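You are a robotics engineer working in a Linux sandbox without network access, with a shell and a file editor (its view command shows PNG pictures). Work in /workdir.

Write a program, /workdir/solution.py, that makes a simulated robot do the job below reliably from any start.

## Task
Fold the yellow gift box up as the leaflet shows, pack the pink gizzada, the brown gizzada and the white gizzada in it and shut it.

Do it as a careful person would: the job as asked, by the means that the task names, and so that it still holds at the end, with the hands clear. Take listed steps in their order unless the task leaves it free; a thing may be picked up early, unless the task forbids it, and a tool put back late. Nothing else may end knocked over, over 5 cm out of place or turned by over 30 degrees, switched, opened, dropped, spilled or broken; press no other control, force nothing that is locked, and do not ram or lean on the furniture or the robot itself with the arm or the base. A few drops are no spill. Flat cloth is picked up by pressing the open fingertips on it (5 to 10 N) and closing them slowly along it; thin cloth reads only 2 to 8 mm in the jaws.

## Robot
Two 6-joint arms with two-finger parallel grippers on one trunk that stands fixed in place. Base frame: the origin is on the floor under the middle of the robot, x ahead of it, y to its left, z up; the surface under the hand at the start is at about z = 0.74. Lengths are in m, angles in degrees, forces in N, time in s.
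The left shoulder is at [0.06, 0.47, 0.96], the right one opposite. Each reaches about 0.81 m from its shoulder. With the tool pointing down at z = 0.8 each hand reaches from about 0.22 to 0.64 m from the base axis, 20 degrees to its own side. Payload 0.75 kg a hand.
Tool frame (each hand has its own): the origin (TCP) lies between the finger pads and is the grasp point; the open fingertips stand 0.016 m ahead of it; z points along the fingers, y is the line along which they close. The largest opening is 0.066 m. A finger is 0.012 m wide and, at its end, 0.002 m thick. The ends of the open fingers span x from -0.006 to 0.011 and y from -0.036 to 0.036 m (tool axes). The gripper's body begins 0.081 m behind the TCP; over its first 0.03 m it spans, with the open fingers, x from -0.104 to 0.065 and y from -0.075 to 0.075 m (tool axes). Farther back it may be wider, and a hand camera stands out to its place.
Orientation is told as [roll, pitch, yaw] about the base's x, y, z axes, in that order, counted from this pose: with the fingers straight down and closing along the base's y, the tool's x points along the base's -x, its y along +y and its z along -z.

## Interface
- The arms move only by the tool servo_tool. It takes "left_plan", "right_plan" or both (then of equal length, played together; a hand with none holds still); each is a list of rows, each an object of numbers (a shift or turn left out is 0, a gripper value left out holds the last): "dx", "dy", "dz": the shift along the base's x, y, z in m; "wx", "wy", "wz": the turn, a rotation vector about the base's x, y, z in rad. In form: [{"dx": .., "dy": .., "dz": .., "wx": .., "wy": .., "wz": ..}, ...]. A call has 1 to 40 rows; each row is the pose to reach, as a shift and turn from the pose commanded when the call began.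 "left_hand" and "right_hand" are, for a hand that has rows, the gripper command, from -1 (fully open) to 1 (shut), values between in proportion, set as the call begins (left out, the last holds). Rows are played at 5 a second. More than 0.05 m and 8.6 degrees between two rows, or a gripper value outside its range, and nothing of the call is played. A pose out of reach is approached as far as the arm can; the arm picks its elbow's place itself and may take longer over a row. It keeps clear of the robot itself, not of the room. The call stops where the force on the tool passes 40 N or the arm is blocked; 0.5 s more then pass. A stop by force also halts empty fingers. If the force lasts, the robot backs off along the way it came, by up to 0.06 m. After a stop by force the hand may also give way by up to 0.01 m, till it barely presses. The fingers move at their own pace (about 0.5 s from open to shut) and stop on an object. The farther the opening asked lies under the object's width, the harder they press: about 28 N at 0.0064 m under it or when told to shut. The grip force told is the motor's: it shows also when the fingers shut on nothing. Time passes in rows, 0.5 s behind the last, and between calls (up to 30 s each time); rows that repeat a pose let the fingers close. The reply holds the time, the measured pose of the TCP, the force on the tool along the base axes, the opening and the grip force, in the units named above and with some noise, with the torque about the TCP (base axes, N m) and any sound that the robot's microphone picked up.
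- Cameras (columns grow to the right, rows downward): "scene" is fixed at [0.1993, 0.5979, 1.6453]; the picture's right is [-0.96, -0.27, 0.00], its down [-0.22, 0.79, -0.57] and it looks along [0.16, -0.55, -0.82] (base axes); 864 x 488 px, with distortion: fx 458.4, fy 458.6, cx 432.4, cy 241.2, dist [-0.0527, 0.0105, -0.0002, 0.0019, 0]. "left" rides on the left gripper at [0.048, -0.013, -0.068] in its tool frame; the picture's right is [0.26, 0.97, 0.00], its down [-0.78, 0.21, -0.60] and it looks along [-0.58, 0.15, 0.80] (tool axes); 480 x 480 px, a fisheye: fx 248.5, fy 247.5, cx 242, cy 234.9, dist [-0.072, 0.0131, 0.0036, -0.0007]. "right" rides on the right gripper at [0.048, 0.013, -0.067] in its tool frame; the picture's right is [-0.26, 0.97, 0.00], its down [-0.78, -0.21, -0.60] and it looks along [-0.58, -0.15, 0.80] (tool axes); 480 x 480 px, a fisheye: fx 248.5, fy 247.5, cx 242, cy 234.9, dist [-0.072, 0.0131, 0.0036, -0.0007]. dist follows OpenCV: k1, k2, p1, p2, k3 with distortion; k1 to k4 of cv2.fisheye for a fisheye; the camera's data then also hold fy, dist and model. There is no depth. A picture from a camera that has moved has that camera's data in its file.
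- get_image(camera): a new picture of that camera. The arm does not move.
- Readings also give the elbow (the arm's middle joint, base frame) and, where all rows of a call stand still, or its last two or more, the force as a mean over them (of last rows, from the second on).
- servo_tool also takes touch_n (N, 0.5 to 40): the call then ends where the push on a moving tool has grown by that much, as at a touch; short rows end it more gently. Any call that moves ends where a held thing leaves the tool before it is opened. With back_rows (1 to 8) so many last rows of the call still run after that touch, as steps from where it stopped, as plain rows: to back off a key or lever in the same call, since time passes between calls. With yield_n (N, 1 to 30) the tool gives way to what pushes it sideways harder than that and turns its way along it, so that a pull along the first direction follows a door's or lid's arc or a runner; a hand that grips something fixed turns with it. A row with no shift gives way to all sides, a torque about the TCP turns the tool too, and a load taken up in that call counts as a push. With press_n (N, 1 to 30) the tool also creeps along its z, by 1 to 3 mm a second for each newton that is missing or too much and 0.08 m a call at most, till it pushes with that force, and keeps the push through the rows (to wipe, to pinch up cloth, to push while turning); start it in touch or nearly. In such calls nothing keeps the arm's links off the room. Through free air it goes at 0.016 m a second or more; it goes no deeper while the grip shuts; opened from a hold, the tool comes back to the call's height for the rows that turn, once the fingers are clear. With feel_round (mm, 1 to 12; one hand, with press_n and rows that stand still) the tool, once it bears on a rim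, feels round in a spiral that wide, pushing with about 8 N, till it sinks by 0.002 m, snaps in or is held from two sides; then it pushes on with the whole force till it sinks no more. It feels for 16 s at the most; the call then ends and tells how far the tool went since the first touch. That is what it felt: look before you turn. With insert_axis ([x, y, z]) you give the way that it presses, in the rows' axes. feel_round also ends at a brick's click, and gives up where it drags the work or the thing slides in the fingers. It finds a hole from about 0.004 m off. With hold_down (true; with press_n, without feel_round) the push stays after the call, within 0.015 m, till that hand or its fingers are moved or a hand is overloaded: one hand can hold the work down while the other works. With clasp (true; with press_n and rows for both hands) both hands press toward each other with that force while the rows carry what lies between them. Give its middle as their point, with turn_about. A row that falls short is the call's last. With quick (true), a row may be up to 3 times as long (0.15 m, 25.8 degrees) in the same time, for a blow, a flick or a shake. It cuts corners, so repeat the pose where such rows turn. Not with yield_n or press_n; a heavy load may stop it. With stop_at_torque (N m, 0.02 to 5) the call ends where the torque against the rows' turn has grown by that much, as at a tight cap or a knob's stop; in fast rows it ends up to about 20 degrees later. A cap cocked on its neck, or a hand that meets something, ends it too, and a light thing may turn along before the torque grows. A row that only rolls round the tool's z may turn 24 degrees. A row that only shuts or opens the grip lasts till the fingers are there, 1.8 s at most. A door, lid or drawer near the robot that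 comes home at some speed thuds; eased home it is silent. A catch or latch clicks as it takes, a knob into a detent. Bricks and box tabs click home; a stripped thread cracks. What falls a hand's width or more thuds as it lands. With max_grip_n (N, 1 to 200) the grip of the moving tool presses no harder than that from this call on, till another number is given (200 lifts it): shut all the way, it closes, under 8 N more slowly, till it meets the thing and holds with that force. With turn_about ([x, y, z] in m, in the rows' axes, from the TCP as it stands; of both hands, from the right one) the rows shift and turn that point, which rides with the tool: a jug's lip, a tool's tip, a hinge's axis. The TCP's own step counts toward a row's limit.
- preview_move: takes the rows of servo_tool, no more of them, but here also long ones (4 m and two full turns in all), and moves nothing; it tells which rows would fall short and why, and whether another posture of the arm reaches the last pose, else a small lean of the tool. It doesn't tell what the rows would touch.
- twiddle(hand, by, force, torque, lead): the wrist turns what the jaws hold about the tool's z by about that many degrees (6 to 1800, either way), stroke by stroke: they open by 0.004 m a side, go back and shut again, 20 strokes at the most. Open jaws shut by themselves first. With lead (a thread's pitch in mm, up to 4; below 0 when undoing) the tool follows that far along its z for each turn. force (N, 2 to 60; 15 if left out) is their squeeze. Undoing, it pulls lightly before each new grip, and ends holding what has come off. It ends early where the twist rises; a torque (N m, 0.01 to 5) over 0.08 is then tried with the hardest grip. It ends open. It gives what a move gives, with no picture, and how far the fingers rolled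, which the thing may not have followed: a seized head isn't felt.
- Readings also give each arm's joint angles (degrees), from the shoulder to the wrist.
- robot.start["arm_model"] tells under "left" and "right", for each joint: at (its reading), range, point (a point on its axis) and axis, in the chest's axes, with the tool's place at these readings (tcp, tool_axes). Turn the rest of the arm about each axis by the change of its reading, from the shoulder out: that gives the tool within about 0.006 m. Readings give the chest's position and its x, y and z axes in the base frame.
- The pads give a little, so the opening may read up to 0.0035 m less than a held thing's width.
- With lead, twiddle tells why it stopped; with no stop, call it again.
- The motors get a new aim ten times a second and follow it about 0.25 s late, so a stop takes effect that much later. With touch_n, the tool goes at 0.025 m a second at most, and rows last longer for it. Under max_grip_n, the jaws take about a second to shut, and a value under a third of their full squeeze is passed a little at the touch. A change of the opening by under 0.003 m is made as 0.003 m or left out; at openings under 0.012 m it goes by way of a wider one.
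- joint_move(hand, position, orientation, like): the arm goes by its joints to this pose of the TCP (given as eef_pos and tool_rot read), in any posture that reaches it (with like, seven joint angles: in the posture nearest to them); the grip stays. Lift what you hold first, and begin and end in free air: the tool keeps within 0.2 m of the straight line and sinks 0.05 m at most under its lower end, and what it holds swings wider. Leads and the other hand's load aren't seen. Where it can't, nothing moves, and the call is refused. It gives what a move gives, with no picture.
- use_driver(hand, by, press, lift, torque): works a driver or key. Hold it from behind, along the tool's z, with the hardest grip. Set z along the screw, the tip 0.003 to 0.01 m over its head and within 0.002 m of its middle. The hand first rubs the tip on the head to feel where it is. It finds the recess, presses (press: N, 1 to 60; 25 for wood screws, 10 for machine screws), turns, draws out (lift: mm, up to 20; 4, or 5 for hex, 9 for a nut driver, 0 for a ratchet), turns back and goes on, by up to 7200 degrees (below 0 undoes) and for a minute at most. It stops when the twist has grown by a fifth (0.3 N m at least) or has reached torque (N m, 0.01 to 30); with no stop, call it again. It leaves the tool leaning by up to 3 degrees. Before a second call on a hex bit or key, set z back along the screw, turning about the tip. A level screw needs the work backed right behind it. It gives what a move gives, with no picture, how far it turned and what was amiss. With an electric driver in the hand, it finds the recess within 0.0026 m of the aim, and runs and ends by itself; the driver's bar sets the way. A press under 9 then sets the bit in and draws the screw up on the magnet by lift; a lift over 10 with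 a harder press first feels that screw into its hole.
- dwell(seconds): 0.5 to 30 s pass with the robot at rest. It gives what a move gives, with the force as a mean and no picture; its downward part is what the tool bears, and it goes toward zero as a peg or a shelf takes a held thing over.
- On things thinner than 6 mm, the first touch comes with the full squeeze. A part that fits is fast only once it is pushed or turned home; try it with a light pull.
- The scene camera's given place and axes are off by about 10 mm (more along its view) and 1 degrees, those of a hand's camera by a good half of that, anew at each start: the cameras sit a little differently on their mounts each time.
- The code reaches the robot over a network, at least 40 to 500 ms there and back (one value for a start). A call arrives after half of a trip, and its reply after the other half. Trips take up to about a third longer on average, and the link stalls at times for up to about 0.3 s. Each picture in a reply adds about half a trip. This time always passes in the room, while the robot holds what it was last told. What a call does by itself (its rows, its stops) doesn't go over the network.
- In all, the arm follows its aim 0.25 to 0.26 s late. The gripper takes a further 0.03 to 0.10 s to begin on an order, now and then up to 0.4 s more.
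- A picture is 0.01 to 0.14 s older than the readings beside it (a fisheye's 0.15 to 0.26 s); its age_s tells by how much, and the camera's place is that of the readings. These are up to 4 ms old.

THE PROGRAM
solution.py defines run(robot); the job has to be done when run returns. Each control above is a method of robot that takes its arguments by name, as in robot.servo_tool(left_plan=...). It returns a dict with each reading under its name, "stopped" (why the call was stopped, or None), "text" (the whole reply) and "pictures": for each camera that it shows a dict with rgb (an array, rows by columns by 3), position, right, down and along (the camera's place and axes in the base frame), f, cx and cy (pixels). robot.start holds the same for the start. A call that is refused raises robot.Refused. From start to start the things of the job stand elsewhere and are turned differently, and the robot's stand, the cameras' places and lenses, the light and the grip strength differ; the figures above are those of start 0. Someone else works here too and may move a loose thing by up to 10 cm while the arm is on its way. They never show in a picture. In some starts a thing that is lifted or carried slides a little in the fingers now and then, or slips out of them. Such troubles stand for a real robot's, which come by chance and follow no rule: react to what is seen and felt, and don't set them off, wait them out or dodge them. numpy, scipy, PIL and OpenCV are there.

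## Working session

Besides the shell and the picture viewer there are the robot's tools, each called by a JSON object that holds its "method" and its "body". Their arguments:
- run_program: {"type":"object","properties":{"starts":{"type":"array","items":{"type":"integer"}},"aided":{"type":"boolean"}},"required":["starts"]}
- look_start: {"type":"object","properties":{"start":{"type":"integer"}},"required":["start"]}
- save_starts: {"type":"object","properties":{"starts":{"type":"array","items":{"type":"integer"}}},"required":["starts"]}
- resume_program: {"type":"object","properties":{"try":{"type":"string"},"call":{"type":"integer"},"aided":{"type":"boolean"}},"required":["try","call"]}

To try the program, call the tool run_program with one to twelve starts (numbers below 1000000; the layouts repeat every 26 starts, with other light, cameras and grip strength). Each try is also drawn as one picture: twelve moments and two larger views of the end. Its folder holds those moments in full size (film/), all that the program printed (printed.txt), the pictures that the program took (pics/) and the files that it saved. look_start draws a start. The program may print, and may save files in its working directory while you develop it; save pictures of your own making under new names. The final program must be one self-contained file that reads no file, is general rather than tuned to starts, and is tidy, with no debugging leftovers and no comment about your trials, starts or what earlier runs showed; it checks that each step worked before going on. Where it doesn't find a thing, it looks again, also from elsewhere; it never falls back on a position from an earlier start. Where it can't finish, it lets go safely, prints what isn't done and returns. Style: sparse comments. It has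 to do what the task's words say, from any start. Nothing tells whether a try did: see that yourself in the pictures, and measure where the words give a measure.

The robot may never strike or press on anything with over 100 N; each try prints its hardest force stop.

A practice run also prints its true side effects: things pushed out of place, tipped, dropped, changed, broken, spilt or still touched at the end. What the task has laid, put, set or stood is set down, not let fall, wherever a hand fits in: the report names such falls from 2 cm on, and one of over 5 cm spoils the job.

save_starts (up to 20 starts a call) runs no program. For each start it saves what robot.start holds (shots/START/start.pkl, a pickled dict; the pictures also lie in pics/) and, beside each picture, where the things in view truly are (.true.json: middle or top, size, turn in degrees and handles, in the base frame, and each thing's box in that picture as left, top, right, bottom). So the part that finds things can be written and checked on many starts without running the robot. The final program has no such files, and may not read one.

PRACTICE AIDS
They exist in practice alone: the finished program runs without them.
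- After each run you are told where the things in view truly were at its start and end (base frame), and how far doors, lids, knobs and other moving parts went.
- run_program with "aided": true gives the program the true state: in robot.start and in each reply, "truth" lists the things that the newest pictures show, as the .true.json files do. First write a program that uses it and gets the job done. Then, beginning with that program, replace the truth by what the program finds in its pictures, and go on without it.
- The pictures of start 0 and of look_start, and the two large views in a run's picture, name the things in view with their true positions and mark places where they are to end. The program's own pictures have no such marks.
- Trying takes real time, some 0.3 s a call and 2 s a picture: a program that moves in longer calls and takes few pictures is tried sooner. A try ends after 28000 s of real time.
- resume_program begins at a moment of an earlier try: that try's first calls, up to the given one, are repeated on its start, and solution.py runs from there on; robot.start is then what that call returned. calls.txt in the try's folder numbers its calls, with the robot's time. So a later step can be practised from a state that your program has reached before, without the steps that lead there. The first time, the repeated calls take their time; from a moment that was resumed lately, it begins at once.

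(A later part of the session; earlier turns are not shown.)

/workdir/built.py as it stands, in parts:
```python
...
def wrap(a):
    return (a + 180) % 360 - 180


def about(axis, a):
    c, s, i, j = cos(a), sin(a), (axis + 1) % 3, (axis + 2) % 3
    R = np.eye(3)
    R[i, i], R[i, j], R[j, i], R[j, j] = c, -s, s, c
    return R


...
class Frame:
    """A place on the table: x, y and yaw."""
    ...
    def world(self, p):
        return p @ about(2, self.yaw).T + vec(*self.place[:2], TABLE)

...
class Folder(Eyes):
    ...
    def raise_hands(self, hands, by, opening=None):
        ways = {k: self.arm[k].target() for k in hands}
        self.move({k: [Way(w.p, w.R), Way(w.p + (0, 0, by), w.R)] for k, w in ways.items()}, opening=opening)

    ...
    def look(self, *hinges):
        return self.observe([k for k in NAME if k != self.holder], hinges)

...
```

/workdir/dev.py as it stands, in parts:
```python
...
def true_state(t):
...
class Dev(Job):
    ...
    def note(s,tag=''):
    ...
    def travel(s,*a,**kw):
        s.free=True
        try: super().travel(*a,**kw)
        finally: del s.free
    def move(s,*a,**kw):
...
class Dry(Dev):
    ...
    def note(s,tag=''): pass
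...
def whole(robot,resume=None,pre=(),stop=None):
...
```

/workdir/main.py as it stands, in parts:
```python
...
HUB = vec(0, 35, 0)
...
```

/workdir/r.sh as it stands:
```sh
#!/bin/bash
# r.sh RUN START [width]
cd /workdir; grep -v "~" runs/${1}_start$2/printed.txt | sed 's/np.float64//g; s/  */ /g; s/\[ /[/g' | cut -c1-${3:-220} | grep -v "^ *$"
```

{"method": "run_program", "body": {"starts": [1,11,15,8,7,12,0,24], "aided": true}}

```text
start 1: the program ran to its end; ended at 986 s after 547 calls; force stops 0; side effects: none; picture: runs/070_start1/film.png
truly, at the start (base frame, m): yellow gift box middle [0.445, -0.013, 0.741], turned -24.0 degrees; pink gizzada middle [0.456, 0.298, 0.749], turned 120.0 degrees; yellow gift box inside top [0.446, -0.009, 0.743], turned -24.0 degrees; brown gizzada middle [0.228, 0.328, 0.749], turned 169.0 degrees; white gizzada middle [0.378, -0.366, 0.749], turned -156.0 degrees; yellow gift box left front ear middle [0.298, -0.028, 0.741], turned to -0.0 degrees (shut 90.0, open 0.0); yellow gift box front wall middle [0.414, -0.082, 0.741], turned to 0.0 degrees (shut 90.0, open 0.0); yellow gift box left outer wall middle [0.324, 0.042, 0.741], turned to -0.0 degrees (shut 90.0, open 0.0); yellow gift box left wall top middle [0.299, 0.053, 0.741], turned to 0.0 degrees (shut 90.0, open 0.0); yellow gift box left lid wing middle [0.403, 0.171, 0.741], turned to 0.0 degrees (shut 90.0, open 0.0); yellow gift box left inner wall middle [0.275, 0.064, 0.741], turned to 0.0 degrees (shut 90.0, open 0.0); yellow gift box left back ear middle [0.36, 0.107, 0.741], turned to 0.0 degrees (shut 90.0, open 0.0); yellow gift box right front ear middle [0.53, -0.133, 0.741], turned to -0.0 degrees (shut 90.0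, open 0.0); yellow gift box back wall middle [0.476, 0.056, 0.741], turned to -0.0 degrees (shut 90.0, open 0.0); yellow gift box lid middle [0.507, 0.123, 0.741], turned to -0.0 degrees (shut 90.0, open 0.0); yellow gift box tuck flap middle [0.536, 0.187, 0.741], turned to 0.0 degrees (shut 90.0, open 0.0)
truly, at the end (base frame, m): yellow gift box left wall top middle [0.393, 0.118, 0.79], turned to 80.9 degrees (shut 90.0, open 0.0); yellow gift box right wall top middle [0.39, -0.093, 0.79], turned to 80.4 degrees (shut 90.0, open 0.0); yellow gift box left lid wing middle [0.392, 0.108, 0.77], turned to 96.1 degrees (shut 90.0, open 0.0); yellow gift box left inner wall middle [0.393, 0.114, 0.767], turned to 98.2 degrees (shut 90.0, open 0.0); yellow gift box left outer wall middle [0.393, 0.121, 0.766], turned to 89.5 degrees (shut 90.0, open 0.0); yellow gift box right lid wing middle [0.39, -0.083, 0.77], turned to 95.4 degrees (shut 90.0, open 0.0); yellow gift box right inner wall middle [0.39, -0.089, 0.767], turned to 98.7 degrees (shut 90.0, open 0.0); yellow gift box right outer wall middle [0.39, -0.096, 0.766], turned to 89.5 degrees (shut 90.0, open 0.0); yellow gift box lid middle [0.391, 0.012, 0.787], turned to 91.1 degrees (shut 90.0, open 0.0); yellow gift box back wall middle [0.442, 0.012, 0.766], turned to 91.6 degrees (shut 90.0, open 0.0); yellow gift box front wall middle [0.339, 0.013, 0.765], turned to 88.9 degrees (shut 90.0, open 0.0); gift box leaflet middle [0.786, -0.081, 0.873], turned -90.0 degrees
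truly, parts that move: yellow gift box left front ear turns from 90 (shut) to 0 (open) degrees: -0 at the start, -72.8 to 172 on the way, 89.4 at the end; yellow gift box front wall turns from 90 (shut) to 0 (open) degrees: 0 at the start, -0.1 to 159 on the way, 88.9 at the end; yellow gift box left outer wall turns from 90 (shut) to 0 (open) degrees: -0 at the start, -0 to 90.9 on the way, 89.5 at the end; yellow gift box left wall top turns from 90 (shut) to 0 (open) degrees: 0 at the start, 0 to 98.4 on the way, 80.9 at the end; yellow gift box left lid wing turns from 90 (shut) to 0 (open) degrees: 0 at the start, 0 to 172 on the way, 96.1 at the end; yellow gift box left inner wall turns from 90 (shut) to 0 (open) degrees: 0 at the start, -0.1 to 109.6 on the way, 98.2 at the end; yellow gift box left back ear turns from 90 (shut) to 0 (open) degrees: 0 at the start, -27.8 to 172 on the way, 89.5 at the end; yellow gift box right front ear turns from 90 (shut) to 0 (open) degrees: -0 at the start, -72.8 to 172 on the way, 89.4 at the end

start 11: the program ran to its end; ended at 967 s after 578 calls; force stops 0; side effects: none; picture: runs/070_start11/film.png
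truly, at the start (base frame, m): yellow gift box middle [0.443, -0.12, 0.741], turned 111.0 degrees; pink gizzada middle [0.531, 0.242, 0.749], turned -106.0 degrees; yellow gift box inside top [0.439, -0.122, 0.743], turned 111.0 degrees; brown gizzada middle [0.409, 0.201, 0.749], turned -171.0 degrees; white gizzada middle [0.338, -0.379, 0.749], turned -99.0 degrees; yellow gift box left lid wing middle [0.342, -0.28, 0.741], turned to 0.0 degrees (shut 90.0, open 0.0); yellow gift box lid middle [0.303, -0.173, 0.741], turned to -0.0 degrees (shut 90.0, open 0.0); yellow gift box back wall middle [0.372, -0.147, 0.741], turned to -0.0 degrees (shut 90.0, open 0.0); yellow gift box left back ear middle [0.418, -0.265, 0.741], turned to 0.0 degrees (shut 90.0, open 0.0); yellow gift box tuck flap middle [0.237, -0.197, 0.741], turned to 0.0 degrees (shut 90.0, open 0.0); yellow gift box left outer wall middle [0.489, -0.244, 0.741], turned to -0.0 degrees (shut 90.0, open 0.0); yellow gift box left wall top middle [0.499, -0.27, 0.741], turned to 0.0 degrees (shut 90.0, open 0.0); yellow gift box right inner wall middle [0.377, 0.054, 0.741], turned to 0.0 degrees (shut 90.0, open 0.0); yellow gift box right wall top middle [0.386, 0.03, 0.741], turned to 0.0 degrees (shut 90.0, open 0.0); yellow gift box left inner wall middle [0.508, -0.295, 0.741], turned to 0.0 degrees (shut 90.0, open 0.0); yellow gift box right outer wall middle [0.396, 0.004, 0.741], turned to -0.0 degrees (shut 90.0, open 0.0)
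truly, at the end (base frame, m): yellow gift box left wall top middle [0.395, 0.12, 0.79], turned to 79.7 degrees (shut 90.0, open 0.0); yellow gift box right wall top middle [0.387, -0.091, 0.79], turned to 79.7 degrees (shut 90.0, open 0.0); yellow gift box left lid wing middle [0.394, 0.11, 0.77], turned to 95.8 degrees (shut 90.0, open 0.0); yellow gift box left inner wall middle [0.394, 0.116, 0.767], turned to 99.3 degrees (shut 90.0, open 0.0); yellow gift box left outer wall middle [0.395, 0.123, 0.766], turned to 89.5 degrees (shut 90.0, open 0.0); yellow gift box right lid wing middle [0.388, -0.081, 0.77], turned to 96.1 degrees (shut 90.0, open 0.0); yellow gift box right inner wall middle [0.388, -0.087, 0.767], turned to 99.3 degrees (shut 90.0, open 0.0); yellow gift box right outer wall middle [0.387, -0.094, 0.766], turned to 89.5 degrees (shut 90.0, open 0.0); yellow gift box lid middle [0.391, 0.015, 0.787], turned to 91.1 degrees (shut 90.0, open 0.0); yellow gift box back wall middle [0.442, 0.013, 0.766], turned to 91.6 degrees (shut 90.0, open 0.0); yellow gift box front wall middle [0.339, 0.016, 0.765], turned to 88.9 degrees (shut 90.0, open 0.0); gift box leaflet middle [0.751, -0.039, 0.873], turned -83.0 degrees
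truly, parts that move: yellow gift box left lid wing turns from 90 (shut) to 0 (open) degrees: 0 at the start, 0 to 172 on the way, 95.8 at the end; yellow gift box lid turns from 90 (shut) to 0 (open) degrees: -0 at the start, -8.6 to 91.1 on the way, 91.1 at the end; yellow gift box back wall turns from 90 (shut) to 0 (open) degrees: -0 at the start, -0 to 154.8 on the way, 91.6 at the end; yellow gift box left back ear turns from 90 (shut) to 0 (open) degrees: 0 at the start, -53.7 to 172 on the way, 89.5 at the end; yellow gift box tuck flap turns from 90 (shut) to 0 (open) degrees: 0 at the start, 0 to 140.6 on the way, 88.4 at the end; yellow gift box left outer wall turns from 90 (shut) to 0 (open) degrees: -0 at the start, -0 to 90.8 on the way, 89.5 at the end; yellow gift box left wall top turns from 90 (shut) to 0 (open) degrees: 0 at the start, 0 to 99 on the way, 79.7 at the end; yellow gift box right inner wall turns from 90 (shut) to 0 (open) degrees: 0 at the start, 0 to 108.2 on the way, 99.3 at the end

start 15: the program ran to its end; ended at 1098 s after 522 calls; force stops 0; side effects: none; picture: runs/070_start15/film.png
truly, at the start (base frame, m): yellow gift box middle [0.352, -0.083, 0.741], turned -94.0 degrees; pink gizzada middle [0.655, 0.154, 0.749], turned 58.0 degrees; yellow gift box inside top [0.356, -0.083, 0.743], turned -94.0 degrees; brown gizzada middle [0.461, 0.248, 0.749], turned -130.0 degrees; white gizzada middle [0.579, -0.298, 0.749], turned -20.0 degrees; yellow gift box left inner wall middle [0.364, 0.103, 0.741], turned to 0.0 degrees (shut 90.0, open 0.0); yellow gift box left wall top middle [0.362, 0.077, 0.741], turned to 0.0 degrees (shut 90.0, open 0.0); yellow gift box left outer wall middle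 [0.36, 0.05, 0.741], turned to -0.0 degrees (shut 90.0, open 0.0); yellow gift box left front ear middle [0.286, 0.049, 0.741], turned to -0.0 degrees (shut 90.0, open 0.0); yellow gift box left back ear middle [0.434, 0.04, 0.741], turned to 0.0 degrees (shut 90.0, open 0.0); yellow gift box right outer wall middle [0.344, -0.215, 0.741], turned to -0.0 degrees (shut 90.0, open 0.0); yellow gift box right back ear middle [0.418, -0.214, 0.741], turned to 0.0 degrees (shut 90.0, open 0.0); yellow gift box right wall top middle [0.342, -0.242, 0.741], turned to 0.0 degrees (shut 90.0, open 0.0); yellow gift box right inner wall middle [0.341, -0.269, 0.741], turned to 0.0 degrees (shut 90.0, open 0.0); yellow gift box right front ear middle [0.27, -0.205, 0.741], turned to -0.0 degrees (shut 90.0, open 0.0); yellow gift box back wall middle [0.428, -0.087, 0.741], turned to -0.0 degrees (shut 90.0, open 0.0)
truly, at the end (base frame, m): yellow gift box left wall top middle [0.407, 0.124, 0.79], turned to 82.5 degrees (shut 90.0, open 0.0); yellow gift box right wall top middle [0.395, -0.086, 0.79], turned to 79.6 degrees (shut 90.0, open 0.0); yellow gift box left lid wing middle [0.406, 0.113, 0.77], turned to 99.5 degrees (shut 90.0, open 0.0); yellow gift box left inner wall middle [0.407, 0.121, 0.767], turned to 96.5 degrees (shut 90.0, open 0.0); yellow gift box left outer wall middle [0.407, 0.128, 0.766], turned to 89.5 degrees (shut 90.0, open 0.0); yellow gift box right lid wing middle [0.396, -0.075, 0.77], turned to 98.1 degrees (shut 90.0, open 0.0); yellow gift box right inner wall middle [0.396, -0.082, 0.768], turned to 99.4 degrees (shut 90.0, open 0.0); yellow gift box right outer wall middle [0.395, -0.089, 0.766], turned to 89.5 degrees (shut 90.0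, open 0.0); yellow gift box lid middle [0.402, 0.019, 0.787], turned to 91.1 degrees (shut 90.0, open 0.0); yellow gift box back wall middle [0.452, 0.016, 0.766], turned to 91.5 degrees (shut 90.0, open 0.0); yellow gift box front wall middle [0.349, 0.022, 0.765], turned to 89.0 degrees (shut 90.0, open 0.0)
truly, parts that move: yellow gift box left inner wall turns from 90 (shut) to 0 (open) degrees: 0 at the start, 0 to 109.8 on the way, 96.5 at the end; yellow gift box left wall top turns from 90 (shut) to 0 (open) degrees: 0 at the start, 0 to 98.9 on the way, 82.5 at the end; yellow gift box left outer wall turns from 90 (shut) to 0 (open) degrees: -0 at the start, -0 to 90.8 on the way, 89.5 at the end; yellow gift box left front ear turns from 90 (shut) to 0 (open) degrees: -0 at the start, -72.8 to 172 on the way, 89.4 at the end; yellow gift box left back ear turns from 90 (shut) to 0 (open) degrees: 0 at the start, -58 to 172 on the way, 89.4 at the end; yellow gift box right outer wall turns from 90 (shut) to 0 (open) degrees: -0 at the start, -2.4 to 90.9 on the way, 89.5 at the end; yellow gift box right back ear turns from 90 (shut) to 0 (open) degrees: 0 at the start, -58 to 172 on the way, 89.5 at the end; yellow gift box right wall top turns from 90 (shut) to 0 (open) degrees: 0 at the start, 0 to 99 on the way, 79.6 at the end

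start 8: the program ran to its end; ended at 1007 s after 552 calls; force stops 0; side effects: none; picture: runs/070_start8/film.png
truly, at the start (base frame, m): yellow gift box middle [0.291, -0.113, 0.741], turned -93.0 degrees; pink gizzada middle [0.278, 0.245, 0.749], turned -2.0 degrees; yellow gift box inside top [0.295, -0.113, 0.743], turned -93.0 degrees; brown gizzada middle [0.441, 0.219, 0.749], turned 52.0 degrees; white gizzada middle [0.411, -0.407, 0.749], turned 18.0 degrees; yellow gift box left inner wall middle [0.301, 0.073, 0.741], turned to 0.0 degrees (shut 90.0, open 0.0); yellow gift box left wall top middle [0.3, 0.046, 0.741], turned to 0.0 degrees (shut 90.0, open 0.0); yellow gift box left outer wall middle [0.298, 0.019, 0.741], turned to -0.0 degrees (shut 90.0, open 0.0); yellow gift box left back ear middle [0.372, 0.009, 0.741], turned to 0.0 degrees (shut 90.0, open 0.0); yellow gift box left front ear middle [0.224, 0.018, 0.741], turned to -0.0 degrees (shut 90.0, open 0.0); yellow gift box left lid wing middle [0.448, -0.008, 0.741], turned to 0.0 degrees (shut 90.0, open 0.0); yellow gift box right back ear middle [0.358, -0.244, 0.741], turned to 0.0 degrees (shut 90.0, open 0.0); yellow gift box right outer wall middle [0.283, -0.245, 0.741], turned to -0.0 degrees (shut 90.0, open 0.0); yellow gift box right wall top middle [0.282, -0.273, 0.741], turned to 0.0 degrees (shut 90.0, open 0.0); yellow gift box right inner wall middle [0.28, -0.299, 0.741], turned to 0.0 degrees (shut 90.0, open 0.0); yellow gift box right lid wing middle [0.435, -0.236, 0.741], turned to 0.0 degrees (shut 90.0, open 0.0)
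truly, at the end (base frame, m): yellow gift box left wall top middle [0.398, 0.121, 0.79], turned to 79.6 degrees (shut 90.0, open 0.0); yellow gift box right wall top middle [0.392, -0.09, 0.79], turned to 82.4 degrees (shut 90.0, open 0.0); yellow gift box left lid wing middle [0.398, 0.11, 0.77], turned to 96.9 degrees (shut 90.0, open 0.0); yellow gift box left inner wall middle [0.398, 0.117, 0.768], turned to 99.4 degrees (shut 90.0, open 0.0); yellow gift box left outer wall middle [0.398, 0.124, 0.766], turned to 89.5 degrees (shut 90.0, open 0.0); yellow gift box right lid wing middle [0.393, -0.079, 0.77], turned to 96.6 degrees (shut 90.0, open 0.0); yellow gift box right inner wall middle [0.393, -0.086, 0.767], turned to 96.7 degrees (shut 90.0, open 0.0); yellow gift box right outer wall middle [0.392, -0.093, 0.766], turned to 89.5 degrees (shut 90.0, open 0.0); yellow gift box lid middle [0.396, 0.016, 0.787], turned to 91.1 degrees (shut 90.0, open 0.0); yellow gift box back wall middle [0.446, 0.014, 0.766], turned to 91.5 degrees (shut 90.0, open 0.0); yellow gift box front wall middle [0.343, 0.017, 0.765], turned to 89.0 degrees (shut 90.0, open 0.0); yellow gift box tuck flap middle [0.346, 0.017, 0.764], turned to 88.4 degrees (shut 90.0, open 0.0); gift box leaflet middle [0.749, -0.123, 0.873], turned -87.0 degrees
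truly, parts that move: yellow gift box left inner wall turns from 90 (shut) to 0 (open) degrees: 0 at the start, -0.1 to 106.9 on the way, 99.4 at the end; yellow gift box left wall top turns from 90 (shut) to 0 (open) degrees: 0 at the start, 0 to 98.8 on the way, 79.6 at the end; yellow gift box left outer wall turns from 90 (shut) to 0 (open) degrees: -0 at the start, -0.2 to 90.7 on the way, 89.5 at the end; yellow gift box left back ear turns from 90 (shut) to 0 (open) degrees: 0 at the start, -33 to 172 on the way, 89.5 at the end; yellow gift box left front ear turns from 90 (shut) to 0 (open) degrees: -0 at the start, -71.5 to 172 on the way, 89.4 at the end; yellow gift box left lid wing turns from 90 (shut) to 0 (open) degrees: 0 at the start, 0 to 172 on the way, 96.9 at the end; yellow gift box right back ear turns from 90 (shut) to 0 (open) degrees: 0 at the start, -33 to 172 on the way, 89.4 at the end; yellow gift box right outer wall turns from 90 (shut) to 0 (open) degrees: -0 at the start, -2.3 to 90.8 on the way, 89.5 at the end

start 7: the program ran to its end; ended at 1076 s after 579 calls; force stops 1, the hardest at 46 N; side effects: none; picture: runs/070_start7/film.png
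truly, at the start (base frame, m): yellow gift box middle [0.416, -0.067, 0.741], turned 52.0 degrees; pink gizzada middle [0.449, 0.201, 0.749], turned -96.0 degrees; yellow gift box inside top [0.413, -0.064, 0.743], turned 52.0 degrees; brown gizzada middle [0.469, 0.308, 0.749], turned 132.0 degrees; white gizzada middle [0.408, -0.299, 0.749], turned -139.0 degrees; yellow gift box right lid wing middle [0.368, 0.116, 0.741], turned to 0.0 degrees (shut 90.0, open 0.0); yellow gift box tuck flap middle [0.243, 0.069, 0.741], turned to 0.0 degrees (shut 90.0, open 0.0); yellow gift box lid middle [0.298, 0.026, 0.741], turned to -0.0 degrees (shut 90.0, open 0.0); yellow gift box right back ear middle [0.436, 0.079, 0.741], turned to 0.0 degrees (shut 90.0, open 0.0); yellow gift box left outer wall middle [0.334, -0.171, 0.741], turned to -0.0 degrees (shut 90.0, open 0.0); yellow gift box left wall top middle [0.317, -0.192, 0.741], turned to 0.0 degrees (shut 90.0, open 0.0); yellow gift box left back ear middle [0.279, -0.121, 0.741], turned to 0.0 degrees (shut 90.0, open 0.0); yellow gift box left inner wall middle [0.3, -0.213, 0.741], turned to 0.0 degrees (shut 90.0, open 0.0); yellow gift box back wall middle [0.356, -0.02, 0.741], turned to -0.0 degrees (shut 90.0, open 0.0); yellow gift box left front ear middle [0.395, -0.212, 0.741], turned to -0.0 degrees (shut 90.0, open 0.0); yellow gift box left lid wing middle [0.227, -0.063, 0.741], turned to 0.0 degrees (shut 90.0, open 0.0)
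truly, at the end (base frame, m): yellow gift box left wall top middle [0.384, 0.123, 0.79], turned to 82.2 degrees (shut 90.0, open 0.0); yellow gift box right wall top middle [0.382, -0.088, 0.79], turned to 82.4 degrees (shut 90.0, open 0.0); yellow gift box left lid wing middle [0.384, 0.113, 0.77], turned to 97.0 degrees (shut 90.0, open 0.0); yellow gift box left inner wall middle [0.384, 0.119, 0.767], turned to 96.8 degrees (shut 90.0, open 0.0); yellow gift box left outer wall middle [0.384, 0.126, 0.766], turned to 89.5 degrees (shut 90.0, open 0.0); yellow gift box right lid wing middle [0.382, -0.077, 0.77], turned to 97.2 degrees (shut 90.0, open 0.0); yellow gift box right inner wall middle [0.382, -0.084, 0.767], turned to 96.6 degrees (shut 90.0, open 0.0); yellow gift box right outer wall middle [0.382, -0.091, 0.766], turned to 89.5 degrees (shut 90.0, open 0.0); yellow gift box lid middle [0.383, 0.018, 0.787], turned to 91.1 degrees (shut 90.0, open 0.0); yellow gift box back wall middle [0.434, 0.017, 0.766], turned to 91.5 degrees (shut 90.0, open 0.0); yellow gift box front wall middle [0.331, 0.018, 0.765], turned to 89.0 degrees (shut 90.0, open 0.0); gift box leaflet middle [0.803, -0.06, 0.873], turned -89.0 degrees
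truly, parts that move: yellow gift box right lid wing turns from 90 (shut) to 0 (open) degrees: 0 at the start, -11.1 to 172 on the way, 97.2 at the end; yellow gift box tuck flap turns from 90 (shut) to 0 (open) degrees: 0 at the start, 0 to 138.2 on the way, 88.4 at the end; yellow gift box lid turns from 90 (shut) to 0 (open) degrees: -0 at the start, -12.7 to 91.1 on the way, 91.1 at the end; yellow gift box right back ear turns from 90 (shut) to 0 (open) degrees: 0 at the start, -67.2 to 172 on the way, 89.4 at the end; yellow gift box left outer wall turns from 90 (shut) to 0 (open) degrees: -0 at the start, -0 to 90.8 on the way, 89.5 at the end; yellow gift box left wall top turns from 90 (shut) to 0 (open) degrees: 0 at the start, 0 to 99 on the way, 82.2 at the end; yellow gift box left back ear turns from 90 (shut) to 0 (open) degrees: 0 at the start, -67.2 to 172 on the way, 89.4 at the end; yellow gift box left inner wall turns from 90 (shut) to 0 (open) degrees: 0 at the start, 0 to 107 on the way, 96.8 at the end

start 12: the program ran to its end; ended at 321 s after 188 calls; force stops 0; side effects: none; picture: runs/070_start12/film.png
truly, at the start (base frame, m): yellow gift box middle [0.445, 0.056, 0.741], turned 93.0 degrees; pink gizzada middle [0.34, 0.317, 0.749], turned 93.0 degrees; yellow gift box inside top [0.441, 0.055, 0.743], turned 93.0 degrees; brown gizzada middle [0.634, 0.149, 0.749], turned -64.0 degrees; white gizzada middle [0.48, -0.264, 0.749], turned -46.0 degrees; yellow gift box right lid wing middle [0.288, 0.161, 0.741], turned to 0.0 degrees (shut 90.0, open 0.0); yellow gift box right back ear middle [0.364, 0.178, 0.741], turned to 0.0 degrees (shut 90.0, open 0.0); yellow gift box lid middle [0.296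, 0.047, 0.741], turned to -0.0 degrees (shut 90.0, open 0.0); yellow gift box back wall middle [0.369, 0.051, 0.741], turned to -0.0 degrees (shut 90.0, open 0.0); yellow gift box right outer wall middle [0.437, 0.188, 0.741], turned to -0.0 degrees (shut 90.0, open 0.0); yellow gift box left lid wing middle [0.301, -0.067, 0.741], turned to 0.0 degrees (shut 90.0, open 0.0); yellow gift box right wall top middle [0.436, 0.215, 0.741], turned to 0.0 degrees (shut 90.0, open 0.0); yellow gift box tuck flap middle [0.225, 0.043, 0.741], turned to -0.0 degrees (shut 90.0, open 0.0); yellow gift box right inner wall middle [0.434, 0.242, 0.741], turned to 0.0 degrees (shut 90.0, open 0.0); yellow gift box left back ear middle [0.378, -0.075, 0.741], turned to 0.0 degrees (shut 90.0, open 0.0); yellow gift box right front ear middle [0.512, 0.186, 0.741], turned to -0.0 degrees (shut 90.0, open 0.0)
truly, at the end (base frame, m): yellow gift box middle [0.446, 0.032, 0.742], turned -106.0 degrees; pink gizzada middle [0.34, 0.317, 0.749], turned 93.0 degrees; yellow gift box inside top [0.449, 0.031, 0.743], turned -106.0 degrees; brown gizzada middle [0.502, 0.349, 0.749], turned -36.0 degrees; white gizzada middle [0.454, -0.343, 0.749], turned -75.0 degrees; yellow gift box left front ear middle [0.41, 0.175, 0.742], turned to 0.1 degrees (shut 90.0, open 0.0); yellow gift box right inner wall middle [0.393, -0.146, 0.742], turned to 0.0 degrees (shut 90.0, open 0.0); yellow gift box right wall top middle [0.4, -0.121, 0.742], turned to 0.1 degrees (shut 90.0, open 0.0); yellow gift box right outer wall middle [0.408, -0.095, 0.742], turned to 0.0 degrees (shut 90.0, open 0.0); yellow gift box left outer wall middle [0.483, 0.16, 0.742], turned to -0.0 degrees (shut 90.0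, open 0.0); yellow gift box right back ear middle [0.481, -0.11, 0.741], turned to -0.0 degrees (shut 90.0, open 0.0); yellow gift box left wall top middle [0.491, 0.186, 0.742], turned to 0.1 degrees (shut 90.0, open 0.0); yellow gift box left inner wall middle [0.498, 0.211, 0.742], turned to 0.0 degrees (shut 90.0, open 0.0); yellow gift box front wall middle [0.373, 0.054, 0.742], turned to -0.1 degrees (shut 90.0, open 0.0); yellow gift box right front ear middle [0.338, -0.068, 0.742], turned to 0.1 degrees (shut 90.0, open 0.0); yellow gift box left back ear middle [0.553, 0.133, 0.742], turned to 0.0 degrees (shut 90.0, open 0.0)
truly, parts that move: yellow gift box right lid wing turns from 90 (shut) to 0 (open) degrees: 0 at the start, 0 to 0.1 on the way, 0.1 at the end; yellow gift box right back ear turns from 90 (shut) to 0 (open) degrees: 0 at the start, 0 to 0 on the way, -0 at the end; yellow gift box lid turns from 90 (shut) to 0 (open) degrees: -0 at the start, -0 to -0 on the way, 0 at the end; yellow gift box back wall turns from 90 (shut) to 0 (open) degrees: -0 at the start, -0 to -0 on the way, 0 at the end; yellow gift box right outer wall turns from 90 (shut) to 0 (open) degrees: -0 at the start, -0 to -0 on the way, 0 at the end; yellow gift box left lid wing turns from 90 (shut) to 0 (open) degrees: 0 at the start, 0 to 0.1 on the way, 0.1 at the end; yellow gift box right wall top turns from 90 (shut) to 0 (open) degrees: 0 at the start, 0 to 0.1 on the way, 0.1 at the end; yellow gift box tuck flap turns from 90 (shut) to 0 (open) degrees: -0 at the start, -0 to -0 on the way, -0 at the end

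start 0: the program ran to its end; ended at 928 s after 531 calls; force stops 0; side effects: none; picture: runs/070_start0/film.png
truly, at the start (base frame, m): yellow gift box middle [0.317, 0.081, 0.741], turned -101.0 degrees; pink gizzada middle [0.27, 0.39, 0.749], turned -40.0 degrees; yellow gift box inside top [0.321, 0.08, 0.743], turned -101.0 degrees; brown gizzada middle [0.457, 0.226, 0.749], turned -136.0 degrees; white gizzada middle [0.477, -0.293, 0.749], turned -59.0 degrees; yellow gift box right back ear middle [0.365, -0.058, 0.741], turned to 0.0 degrees (shut 90.0, open 0.0); yellow gift box right outer wall middle [0.291, -0.049, 0.741], turned to -0.0 degrees (shut 90.0, open 0.0); yellow gift box right wall top middle [0.286, -0.076, 0.741], turned to 0.0 degrees (shut 90.0, open 0.0); yellow gift box right inner wall middle [0.28, -0.102, 0.741], turned to 0.0 degrees (shut 90.0, open 0.0); yellow gift box right lid wing middle [0.442, -0.06, 0.741], turned to 0.0 degrees (shut 90.0, open 0.0); yellow gift box back wall middle [0.391, 0.066, 0.741], turned to -0.0 degrees (shut 90.0, open 0.0); yellow gift box right front ear middle [0.219, -0.029, 0.741], turned to -0.0 degrees (shut 90.0, open 0.0); yellow gift box lid middle [0.464, 0.052, 0.741], turned to -0.0 degrees (shut 90.0, open 0.0); yellow gift box front wall middle [0.243, 0.096, 0.741], turned to 0.0 degrees (shut 90.0, open 0.0); yellow gift box tuck flap middle [0.533, 0.038, 0.741], turned to 0.0 degrees (shut 90.0, open 0.0); yellow gift box left wall top middle [0.348, 0.238, 0.741], turned to 0.0 degrees (shut 90.0, open 0.0)
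truly, at the end (base frame, m): yellow gift box left wall top middle [0.402, 0.124, 0.79], turned to 80.4 degrees (shut 90.0, open 0.0); yellow gift box right wall top middle [0.4, -0.087, 0.79], turned to 84.0 degrees (shut 90.0, open 0.0); yellow gift box left lid wing middle [0.401, 0.113, 0.77], turned to 96.8 degrees (shut 90.0, open 0.0); yellow gift box left inner wall middle [0.402, 0.12, 0.767], turned to 98.6 degrees (shut 90.0, open 0.0); yellow gift box left outer wall middle [0.402, 0.127, 0.766], turned to 89.5 degrees (shut 90.0, open 0.0); yellow gift box right lid wing middle [0.4, -0.077, 0.77], turned to 96.6 degrees (shut 90.0, open 0.0); yellow gift box right outer wall middle [0.4, -0.09, 0.766], turned to 89.4 degrees (shut 90.0, open 0.0); yellow gift box right inner wall middle [0.4, -0.083, 0.767], turned to 95.1 degrees (shut 90.0, open 0.0); yellow gift box lid middle [0.401, 0.018, 0.787], turned to 91.1 degrees (shut 90.0, open 0.0); yellow gift box back wall middle [0.452, 0.018, 0.766], turned to 91.5 degrees (shut 90.0, open 0.0); yellow gift box front wall middle [0.349, 0.019, 0.765], turned to 89.0 degrees (shut 90.0, open 0.0); gift box leaflet middle [0.76, -0.056, 0.873], turned -93.0 degrees
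truly, parts that move: yellow gift box right back ear turns from 90 (shut) to 0 (open) degrees: 0 at the start, -33.2 to 172 on the way, 89.4 at the end; yellow gift box right outer wall turns from 90 (shut) to 0 (open) degrees: -0 at the start, -5.1 to 90.7 on the way, 89.4 at the end; yellow gift box right wall top turns from 90 (shut) to 0 (open) degrees: 0 at the start, 0 to 99 on the way, 84 at the end; yellow gift box right inner wall turns from 90 (shut) to 0 (open) degrees: 0 at the start, 0 to 107.5 on the way, 95.1 at the end; yellow gift box right lid wing turns from 90 (shut) to 0 (open) degrees: 0 at the start, -9.5 to 172 on the way, 96.6 at the end; yellow gift box back wall turns from 90 (shut) to 0 (open) degrees: -0 at the start, -0 to 149.4 on the way, 91.5 at the end; yellow gift box right front ear turns from 90 (shut) to 0 (open) degrees: -0 at the start, -70.5 to 172 on the way, 89.4 at the end; yellow gift box lid turns from 90 (shut) to 0 (open) degrees: -0 at the start, -2.1 to 91.1 on the way, 91.1 at the end

start 24: the program ran to its end; ended at 717 s after 427 calls; force stops 0; side effects: none; picture: runs/070_start24/film.png
truly, at the start (base frame, m): yellow gift box middle [0.376, -0.108, 0.741], turned -33.0 degrees; pink gizzada middle [0.345, 0.239, 0.749], turned 17.0 degrees; yellow gift box inside top [0.378, -0.105, 0.743], turned -33.0 degrees; brown gizzada middle [0.264, 0.272, 0.749], turned 82.0 degrees; white gizzada middle [0.346, -0.43, 0.749], turned -131.0 degrees; yellow gift box left lid wing middle [0.363, 0.08, 0.741], turned to 0.0 degrees (shut 90.0, open 0.0); yellow gift box left back ear middle [0.311, 0.023, 0.741], turned to 0.0 degrees (shut 90.0, open 0.0); yellow gift box lid middle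 [0.458, 0.017, 0.741], turned to -0.0 degrees (shut 90.0, open 0.0); yellow gift box tuck flap middle [0.497, 0.076, 0.741], turned to 0.0 degrees (shut 90.0, open 0.0); yellow gift box left wall top middle [0.242, -0.021, 0.741], turned to 0.0 degrees (shut 90.0, open 0.0); yellow gift box left inner wall middle [0.22, -0.006, 0.741], turned to 0.0 degrees (shut 90.0, open 0.0); yellow gift box left outer wall middle [0.265, -0.036, 0.741], turned to -0.0 degrees (shut 90.0, open 0.0); yellow gift box front wall middle [0.335, -0.171, 0.741], turned to 0.0 degrees (shut 90.0, open 0.0); yellow gift box back wall middle [0.418, -0.045, 0.741], turned to -0.0 degrees (shut 90.0, open 0.0); yellow gift box right front ear middle [0.442, -0.24, 0.741], turned to -0.0 degrees (shut 90.0, open 0.0); yellow gift box right outer wall middle [0.487, -0.181, 0.741], turned to -0.0 degrees (shut 90.0, open 0.0)
truly, at the end (base frame, m): yellow gift box middle [0.396, -0.012, 0.741], turned -90.0 degrees; pink gizzada middle [0.448, 0.343, 0.749], turned -44.0 degrees; yellow gift box inside top [0.4, -0.012, 0.743], turned -90.0 degrees; brown gizzada middle [0.251, 0.342, 0.749], turned 82.0 degrees; white gizzada middle [0.346, -0.43, 0.749], turned -131.0 degrees; yellow gift box right lid wing middle [0.449, -0.125, 0.841], turned to 3.6 degrees (shut 90.0, open 0.0); yellow gift box left lid wing middle [0.449, 0.103, 0.841], turned to 1.1 degrees (shut 90.0, open 0.0); yellow gift box tuck flap middle [0.451, -0.012, 0.91], turned to 0.0 degrees (shut 90.0, open 0.0); yellow gift box left wall top middle [0.396, 0.094, 0.79], turned to 82.0 degrees (shut 90.0, open 0.0); yellow gift box lid middle [0.45, -0.011, 0.839], turned to 0.2 degrees (shut 90.0, open 0.0);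 yellow gift box right back ear middle [0.427, -0.113, 0.765], turned to 97.9 degrees (shut 90.0, open 0.0); yellow gift box left inner wall middle [0.396, 0.09, 0.767], turned to 97.0 degrees (shut 90.0, open 0.0); yellow gift box left outer wall middle [0.396, 0.097, 0.766], turned to 89.4 degrees (shut 90.0, open 0.0); yellow gift box right front ear middle [0.367, -0.114, 0.764], turned to 97.7 degrees (shut 90.0, open 0.0); yellow gift box right wall top middle [0.397, -0.171, 0.742], turned to 0.5 degrees (shut 90.0, open 0.0); yellow gift box right outer wall middle [0.397, -0.144, 0.742], turned to 0.6 degrees (shut 90.0, open 0.0)
truly, parts that move: yellow gift box left lid wing turns from 90 (shut) to 0 (open) degrees: 0 at the start, 0 to 1.1 on the way, 1.1 at the end; yellow gift box left back ear turns from 90 (shut) to 0 (open) degrees: 0 at the start, -24.2 to 172 on the way, 89.4 at the end; yellow gift box lid turns from 90 (shut) to 0 (open) degrees: -0 at the start, -0 to 7.6 on the way, 0.2 at the end; yellow gift box tuck flap turns from 90 (shut) to 0 (open) degrees: 0 at the start, 0 to 0 on the way, 0 at the end; yellow gift box left wall top turns from 90 (shut) to 0 (open) degrees: 0 at the start, 0 to 97.9 on the way, 82 at the end; yellow gift box left inner wall turns from 90 (shut) to 0 (open) degrees: 0 at the start, -0.1 to 109 on the way, 97 at the end; yellow gift box left outer wall turns from 90 (shut) to 0 (open) degrees: -0 at the start, -0 to 90.9 on the way, 89.4 at the end; yellow gift box front wall turns from 90 (shut) to 0 (open) degrees: 0 at the start, -0.1 to 157.7 on the way, 90.3 at the end
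```

```bash
cd /workdir; cat > s.sh <<'EOF'
#!/bin/bash
# step summary of all starts of a run
cd /workdir; for d in runs/${1}_*; do echo "## $d"; grep "==\|While\|Error\|Trouble:\|Not done\|The box is" $d/printed.txt | sed 's/^== //; s/ the / /g; s/ gizzada//g; s/ call / /; s/ t [0-9.]*$//; s/While trying to .*: /!!/' | cut -c1-110 | tr '\n' ';'; echo; done
EOF
chmod +x s.sh; ./s.sh 070
```

```text
## runs/070_start0
set brown aside 106;set white aside 120;square blank up 134;square blank up 143;lift front wall 152;lift front wall 165;fold front wall 178;fold back wall 192;fold right ears in 228;fold left ears in 252;raise left side 280;roll left side in 292;raise right side 315;roll right side in 339;stand box in middle 363;pack pink 376;pack brown 393;make room for white 410;pack white 423;fold tuck flap 440;fold left wing 462;fold right wing 482;shut lid 502;SUCCESS 531;
## runs/070_start1
set pink aside 106;set brown aside 120;square blank up 134;square blank up 143;square blank up 152;square blank up 161;lift front wall 170;fold front wall 184;fold back wall 198;fold right ears in 232;fold left ears in 256;raise left side 284;roll left side in 296;press left side home 320;raise right side 333;roll right side in 356;stand box in middle 379;pack pink 392;pack brown 409;make room for white 426;pack white 439;fold tuck flap 456;fold left wing 478;fold right wing 498;shut lid 518;SUCCESS 547;
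## runs/070_start11
set pink aside 106;set brown aside 120;square blank up 134;square blank up 143;square blank up 152;square blank up 161;square blank up 170;square blank up 179;lift front wall 188;lift front wall 201;fold front wall 214;fold back wall 228;!!left hand has not got front wall.;fold back wall 239;fold right ears in 276;fold left ears in 300;raise left side 328;roll left side in 340;raise right side 363;roll right side in 387;stand box in middle 410;pack pink 423;pack brown 440;make room for white 457;pack white 470;fold tuck flap 487;fold left wing 509;fold right wing 529;shut lid 549;SUCCESS 578;
## runs/070_start12
set brown aside 106;set white aside 120;square blank up 134;square blank up 143;square blank up 152;square blank up 161;square blank up 170;square blank up 179;FAILED Traceback (most recent last):;core.Trouble: several attempts have failed;
## runs/070_start15
set pink aside 106;set brown aside 120;set white aside 134;square blank up 148;lift front wall 157;fold front wall 171;fold back wall 185;fold right ears in 221;fold left ears in 245;raise left side 273;roll left side in 285;raise right side 310;roll right side in 334;stand box in middle 355;pack pink 367;pack brown 384;make room for white 401;pack white 414;fold tuck flap 431;fold left wing 453;fold right wing 473;shut lid 493;SUCCESS 522;
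## runs/070_start24
set pink aside 106;set brown aside 120;!!brown is no longer where it was.;square blank up 134;square blank up 143;square blank up 152;lift front wall 161;square blank up 174;lift front wall 183;fold front wall 196;fold back wall 210;fold right ears in 244;fold left ears in 268;raise left side 296;roll left side in 308;raise right side 332;!!right hand cannot reach there.;raise right side 352;!!right hand cannot reach there.;raise right side 367;!!right hand cannot reach there.;raise right side 382;!!right hand cannot reach there.;raise right side 397;!!right hand cannot reach there.;raise right side 412;!!right hand cannot reach there.;FAILED Traceback (most recent last):;core.Trouble: several attempts have failed;
## runs/070_start7
set pink aside 106;set white aside 120;square blank up 134;!!force on tool passed its limit at 46 N (the readings are from after stop); commanded pose is now measured on;square blank up 151;square blank up 160;square blank up 169;square blank up 178;square blank up 187;lift front wall 196;lift front wall 209;fold front wall 222;fold back wall 236;fold right ears in 273;fold left ears in 297;raise left side 325;roll left side in 337;raise right side 362;roll right side in 386;stand box in middle 411;pack pink 424;pack brown 441;make room for white 458;pack white 471;fold tuck flap 488;fold left wing 510;fold right wing 530;shut lid 550;SUCCESS 579;
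## runs/070_start8
set pink aside 106;set brown aside 120;square blank up 134;square blank up 143;lift front wall 152;fold front wall 165;fold front wall 179;fold back wall 193;fold right ears in 228;fold left ears in 252;raise left side 280;roll left side in 292;raise right side 315;!!right hand cannot reach there.;raise right side 341;roll right side in 360;stand box in middle 384;pack pink 397;pack brown 414;make room for white 431;pack white 444;fold tuck flap 461;fold left wing 483;fold right wing 503;shut lid 523;SUCCESS 552;
```

```bash
cd /workdir && for s in 12 7; do ./r.sh 070 $s 200 | sed -n '/square the blank up call 134/,/lift the front/p' | grep -v "agreement\|looked"; done; grep "~" runs/070_start7/printed.txt | head -5
```

```text
== square the blank up call 134 t 229.3
136 on | l [121 -73 8] e[1 -2 1] w0 g26 | r [-119 74 7] e[1 2 1] w0 g26 | box d[4.4 -3.1] -0.0 
138 dragged | l [121 -71 7] e[-2 -3 1] w0 g26 | r [-125 69 6] e[-2 2 0] w0 g26 | box d[-4.9 -17.8] -21.1 L=-2
 seen [455.9 40.9 132.5] 
== square the blank up call 143 t 244.7
145 on | l [55 -75 8] e[-1 -1 1] w0 g22 | r [-56 217 7] e[1 1 1] w0 g24 | box d[0.4 -5.3] -0.2 
147 dragged | l [66 -73 7] e[5 0 1] w0 g23 | r [-58 216 4] e[3 0 -3] w0 g25 | box d[-31.9 -3.9] -22.6 
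 seen [451.2 41.2 169.7] 
== square the blank up call 152 t 260.1
154 on | l [-60 -73 8] e[1 1 1] w0 g26 | r [62 215 7] e[1 0 1] w0 g26 | box d[-2.1 -4.5] 0.0 
156 dragged | l [-56 -75 7] e[0 0 1] w0 g26 | r [57 217 6] e[1 0 0] w0 g25 | box d[-51.5 16.3] -23.4 
 seen [447.4 47.8 206.3] 
== square the blank up call 161 t 275.5
163 on | l [-124 -68 8] e[-1 0 2] w0 g26 | r [123 67 7] e[0 -1 1] w0 g25 | box d[-4.1 -2.2] 0.0 
165 dragged | l [-121 -72 4] e[-1 0 -2] w0 g25 | r [116 69 6] e[-4 -3 0] w0 g27 | box d[-38.9 85.5] -38.5 
 seen [479.4 35.1 231.7] 
== square the blank up call 170 t 291.0
172 on | l [-123 -68 8] e[-2 1 1] w0 g26 | r [123 69 6] e[1 0 0] w0 g26 | box d[-4.5 -0.2] 0.0 
174 dragged | l [-121 -74 5] e[0 -2 -2] w0 g26 | r [115 66 6] e[-5 -6 0] w0 g25 | box d[-38.7 68. ] -25.7 
 seen [461.6 34.2 244.6] 
== square the blank up call 179 t 306.1
181 on | l [-120 -69 8] e[0 1 1] w0 g24 | r [120 71 6] e[0 1 0] w0 g26 | box d[-4.3 0.9] 0.1 B=-0 L=1
183 dragged | l [-119 -77 4] e[1 -5 -3] w0 g25 | r [117 69 6] e[-3 -3 0] w0 g26 | box d[-32.9 49.2] -16.6 
 seen [442.9 28.8 253.5] 
== FAILED Traceback (most recent call last):
 File "/workdir/dev.py", line 178, in whole
 job.work();save('SUCCESS');job.note()
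 File "/workdir/main.py", line 281, in work
 raise Trouble('several attempts have failed')
core.Trouble: several attempts have failed
188 exc | box d[-4.2 1.5] 0.0 
== square the blank up call 134 t 235.5
136 on | l [55 217 7] e[0 -1 0] w0 g20 | r [-56 -75 7] e[0 0 0] w0 g19 | box d[-3.1 5.7] 0.3 
 !! stopped in row 15 (left hand): the force on the tool passed its limit at 46 N (the readings are from after the stop); the commanded pose is now the measured one []
 q left [42. 31. 120. 74. 35. -125.]
 q left [41. 30. 122. 75. 35. -127.]
 q left [40. 29. 123. 75. 35. -129.]
 q left [39. 29. 125. 76. 35. -131.]
 q left [38. 28. 126. 76. 35. -133.]
 q left [37. 28. 127. 77. 36. -134.]
 q left [37. 28. 127. 77. 36. -134.]
 q left [32. 29. 125. 71. 38. -133.]
 q left [28. 31. 120. 66. 41. -130.]
 q left [25. 33. 115. 61. 44. -127.]
 q left [23. 35. 109. 57. 47. -124.]
 q left [22. 39. 102. 53. 50. -120.]
 q left [21. 42. 94. 50. 53. -116.]
 q left [21. 46. 85. 47. 56. -112.]
 q left [21. 46. 85. 47. 56. -112.]
 q left [21. 46. 85. 47. 56. -112.]
 q right [26. 39. 101. 58. 39. -112.]
 q right [27. 40. 100. 58. 39. -111.]
 q right [28. 40. 99. 58. 39. -110.]
 q right [29. 40. 98. 58. 38. -108.]
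 q right [30. 41. 97. 57. 38. -107.]
 q right [31. 42. 96. 57. 38. -105.]
 q right [31. 42. 96. 57. 38. -105.]
 q right [32. 39. 101. 60. 36. -109.]
 q right [33. 37. 106. 64. 34. -112.]
 q right [34. 35. 110. 68. 32. -116.]
 q right [36. 34. 113. 72. 31. -119.]
 q right [38. 33. 116. 76. 29. -121.]
 q right [41. 32. 118. 80. 27. -123.]
 q right [44. 31. 119. 83. 26. -124.]
 q right [44. 31. 119. 83. 26. -124.]
 q right [44. 31. 119. 83. 26. -124.]
While trying to square the blank up: a move was cut short (stopped in row 15 (left hand): the force on the tool passed its limit at 46 N (the readings are from after the stop); the commanded pose is n
 seen [408.7 -41.5 32.3] 
== square the blank up call 151 t 266.3
153 on | l [-5 217 6] e[-1 0 0] w0 g20 | r [3 -70 7] e[1 1 0] w0 g21 | box d[-4.9 4. ] 0.3 
155 dragged | l [0 213 7] e[-1 -2 0] w0 g20 | r [-9 -71 7] e[-6 -1 0] w0 g20 | box d[62.4 4.8] 25.1 
 seen [439.2 -56.9 -2.8] 
== square the blank up call 160 t 282.1
162 on | l [-57 215 7] e[0 -1 0] w0 g21 | r [58 -75 7] e[0 -1 0] w0 g20 | box d[-6.5 0.8] 0.2 
164 dragged | l [-64 229 7] e[-8 7 1] w0 g20 | r [57 -76 6] e[2 5 0] w0 g21 | box d[78. 48.2] 38.9 
 seen [408.7 -79.9 -51.6] 
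== square the blank up call 169 t 300.7
171 on | l [-121 67 7] e[0 -2 0] w0 g20 | r [121 -70 7] e[1 0 0] w0 g20 | box d[-4. -4.2] 0.3 
173 dragged | l [-115 66 6] e[6 -6 0] w0 g20 | r [122 -77 4] e[2 -4 -2] w0 g20 | box d[32.4 33.4] 19.6 
 seen [396.2 -32.3 -70.8] 
== square the blank up call 178 t 316.1
180 on | l [-129 -2 7] e[1 0 0] w0 g21 | r [132 4 7] e[2 2 0] w0 g20 | box d[-2.2 -5.4] 0.4 B=2 F=2 L=-3
182 dragged | l [-124 -7 7] e[6 -7 0] w0 g21 | r [129 -4 7] e[-1 -4 0] w0 g21 | box d[9.6 11.5] 9.5 F=0
 seen [374.8 -10.3 -81. ] 
== square the blank up call 187 t 330.0
189 on | l [-130 0 7] e[0 0 0] w0 g20 | r [130 3 7] e[0 2 1] w0 g20 | box d[-1.6 -6.4] 0.3 B=0 F=2 L=0
191 dragged | l [-126 -4 7] e[4 -4 0] w0 g20 | r [129 -3 7] e[-1 -3 0] w0 g21 | box d[4.8 0.6] 4.3 B=2 F=0
 seen [363.4 -5.4 -86. ] 
== lift the front wall call 196 t 342.7
   ~ 210 R.f+/F=4 L.f-/F=4
   ~ 241 L.f+/F=-2 L.f-/F=0
   ~ 244 L.f+/F=-6
   ~ 250 R.f+/rw=-0
   ~ 278 L.f+/F=-1 L.f-/F=-0
```

```bash
cd /workdir && for s in 15 0 8 24; do echo "# $s"; ./r.sh 070 $s 200 | grep -B3 -A5 "== square" | grep "seen\|dragged"; done; echo; ./r.sh 067 8 200 | grep -B3 -A5 "== square" | grep "seen\|dragged"
```

```text
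# 15
 seen [350.8 -84. -93.7] 
152 dragged | l [-128 -1 7] e[2 -1 1] w0 g16 | r [132 0 6] e[2 0 -1] w0 g15 | box d[6.9 -1. ] -0.6 L=-2
 seen [393.7 -8.6 -90.7] 
# 0
 seen [315.1 81.4 -101.2] 
138 dragged | l [-127 -5 8] e[3 -5 2] w0 g22 | r [126 -6 7] e[-4 -5 0] w0 g21 | box d[-13.6 1.1] -6.1 B=1 F=0
 seen [352.2 13.8 -95.9] 
147 dragged | l [-133 3 8] e[-3 3 1] w0 g20 | r [126 -5 7] e[-4 -5 0] w0 g20 | box d[-4.3 3.2] -2.6 L=-1
 seen [353.3 4.6 -92. ] 
# 8
 seen [295.4 -112.2 -93.1] 
138 dragged | l [-131 -1 7] e[-1 -1 1] w0 g23 | r [132 -2 6] e[1 -1 -1] w0 g23 | box d[18.6 -10.5] -1.7 B=0
 seen [345.6 -16.9 -91.5] 
147 dragged | l [-129 -2 7] e[1 -2 1] w0 g24 | r [131 1 6] e[1 1 0] w0 g23 | box d[5.1 -4.8] -0.5 
 seen [351.1 -3.5 -90.4] 
# 24
 seen [374.3 -108.3 -33.3] 
138 dragged | l [-114 67 7] e[6 -5 0] w0 g16 | r [121 -78 4] e[1 -4 -2] w0 g15 | box d[34.3 47. ] 26.3 
 seen [397.2 -33.7 -64. ] 
147 dragged | l [-117 68 6] e[3 -4 0] w0 g15 | r [122 -77 6] e[2 -4 0] w0 g15 | box d[16.8 21.9] 8.4 
 seen [372. -16. -81.8] 
156 dragged | l [-127 -5 6] e[3 -5 0] w0 g15 | r [132 3 7] e[2 3 0] w0 g16 | box d[7.2 9.3] 4.2 F=0
 seen [359.6 -6.1 -86.4] 
 seen [362.8 -6.4 -86.5] F=5/3
178 dragged | l [-129 -1 6] e[1 -1 0] w0 g17 | r [134 3 7] e[4 3 1] w0 g16 | box d[3.9 5.4] 2.0 
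 seen [355.1 -3.3 -88.2] 

 seen [295.2 -112.1 -93.1] 
139 dragged | l [-76 31 7] e[-1 -2 0] w0 g24 | r [76 39 6] e[1 2 0] w0 g23 | box d[21.1 -11.3] -0.7 
 seen [344.2 -18.9 -90.7] 
149 dragged | l [-76 34 7] e[0 -1 0] w0 g24 | r [76 38 6] e[1 2 0] w0 g23 | box d[5.9 -4.4] -0.2 L=0
 seen [351.1 -4. -90.2] 
```

```bash
cd /workdir && cat > solution.py <<'EOF'
import sys; sys.path.insert(0,'/workdir')
from dev import *
def spin(j,turn,co,lean=20,force=5,speed=70,pair=((135,0),(-135,0)),tilt=0,f0=0):
    hub=j.box.world(HUB)
    places=[np.r_[hub[:2],y]-about(2,y)@HUB for y in j.box.yaw+np.linspace(0,turn,10)]
    def ways(k,z=CARD,force=0):
        P=[Frame(*p).world(vec(*pair[k==RIGHT],0)) for p in places]
        return [BASE.way(k,(-k*y,x,z),f0+co*k*t,tilt,lean,force=(0,0,-force)) for (x,y,_),t in zip(P,np.linspace(-turn/2,turn/2,10))]
    j.travel({k:ways(k,25)[0] for k in NAME},70,opening=0)
    j.move({k:[ways(k,force=f)[0] for f in (0,force)] for k in NAME},speed=40,rest=1)
    y0=true_state(j.robot.truth)[0]
    j.move({k:ways(k,force=force) for k in NAME},speed=speed,rest=2)
    x=true_state(j.robot.truth)[0]
    j.note();print('>>',turn,co,lean,force,speed,'got',wrap(x[2]-y0[2]),j.reply['left_force'],j.reply['right_force'])
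    j.raise_hands(NAME,40);j.box.place=x;j.look()
def probe(j):
    spin(j,40,1);spin(j,-40,0);spin(j,40,1,lean=0);spin(j,-40,1,force=2);spin(j,40,1,force=10);spin(j,-40,1,speed=25);spin(j,40,1,lean=45);spin(j,-40,1,speed=150)
    raise SystemExit
import dev;dev.probe=probe
def run(robot):
    whole(robot,resume=('070_start12',134),pre=['probe(j)'])
EOF
```

```text
(no output)
```

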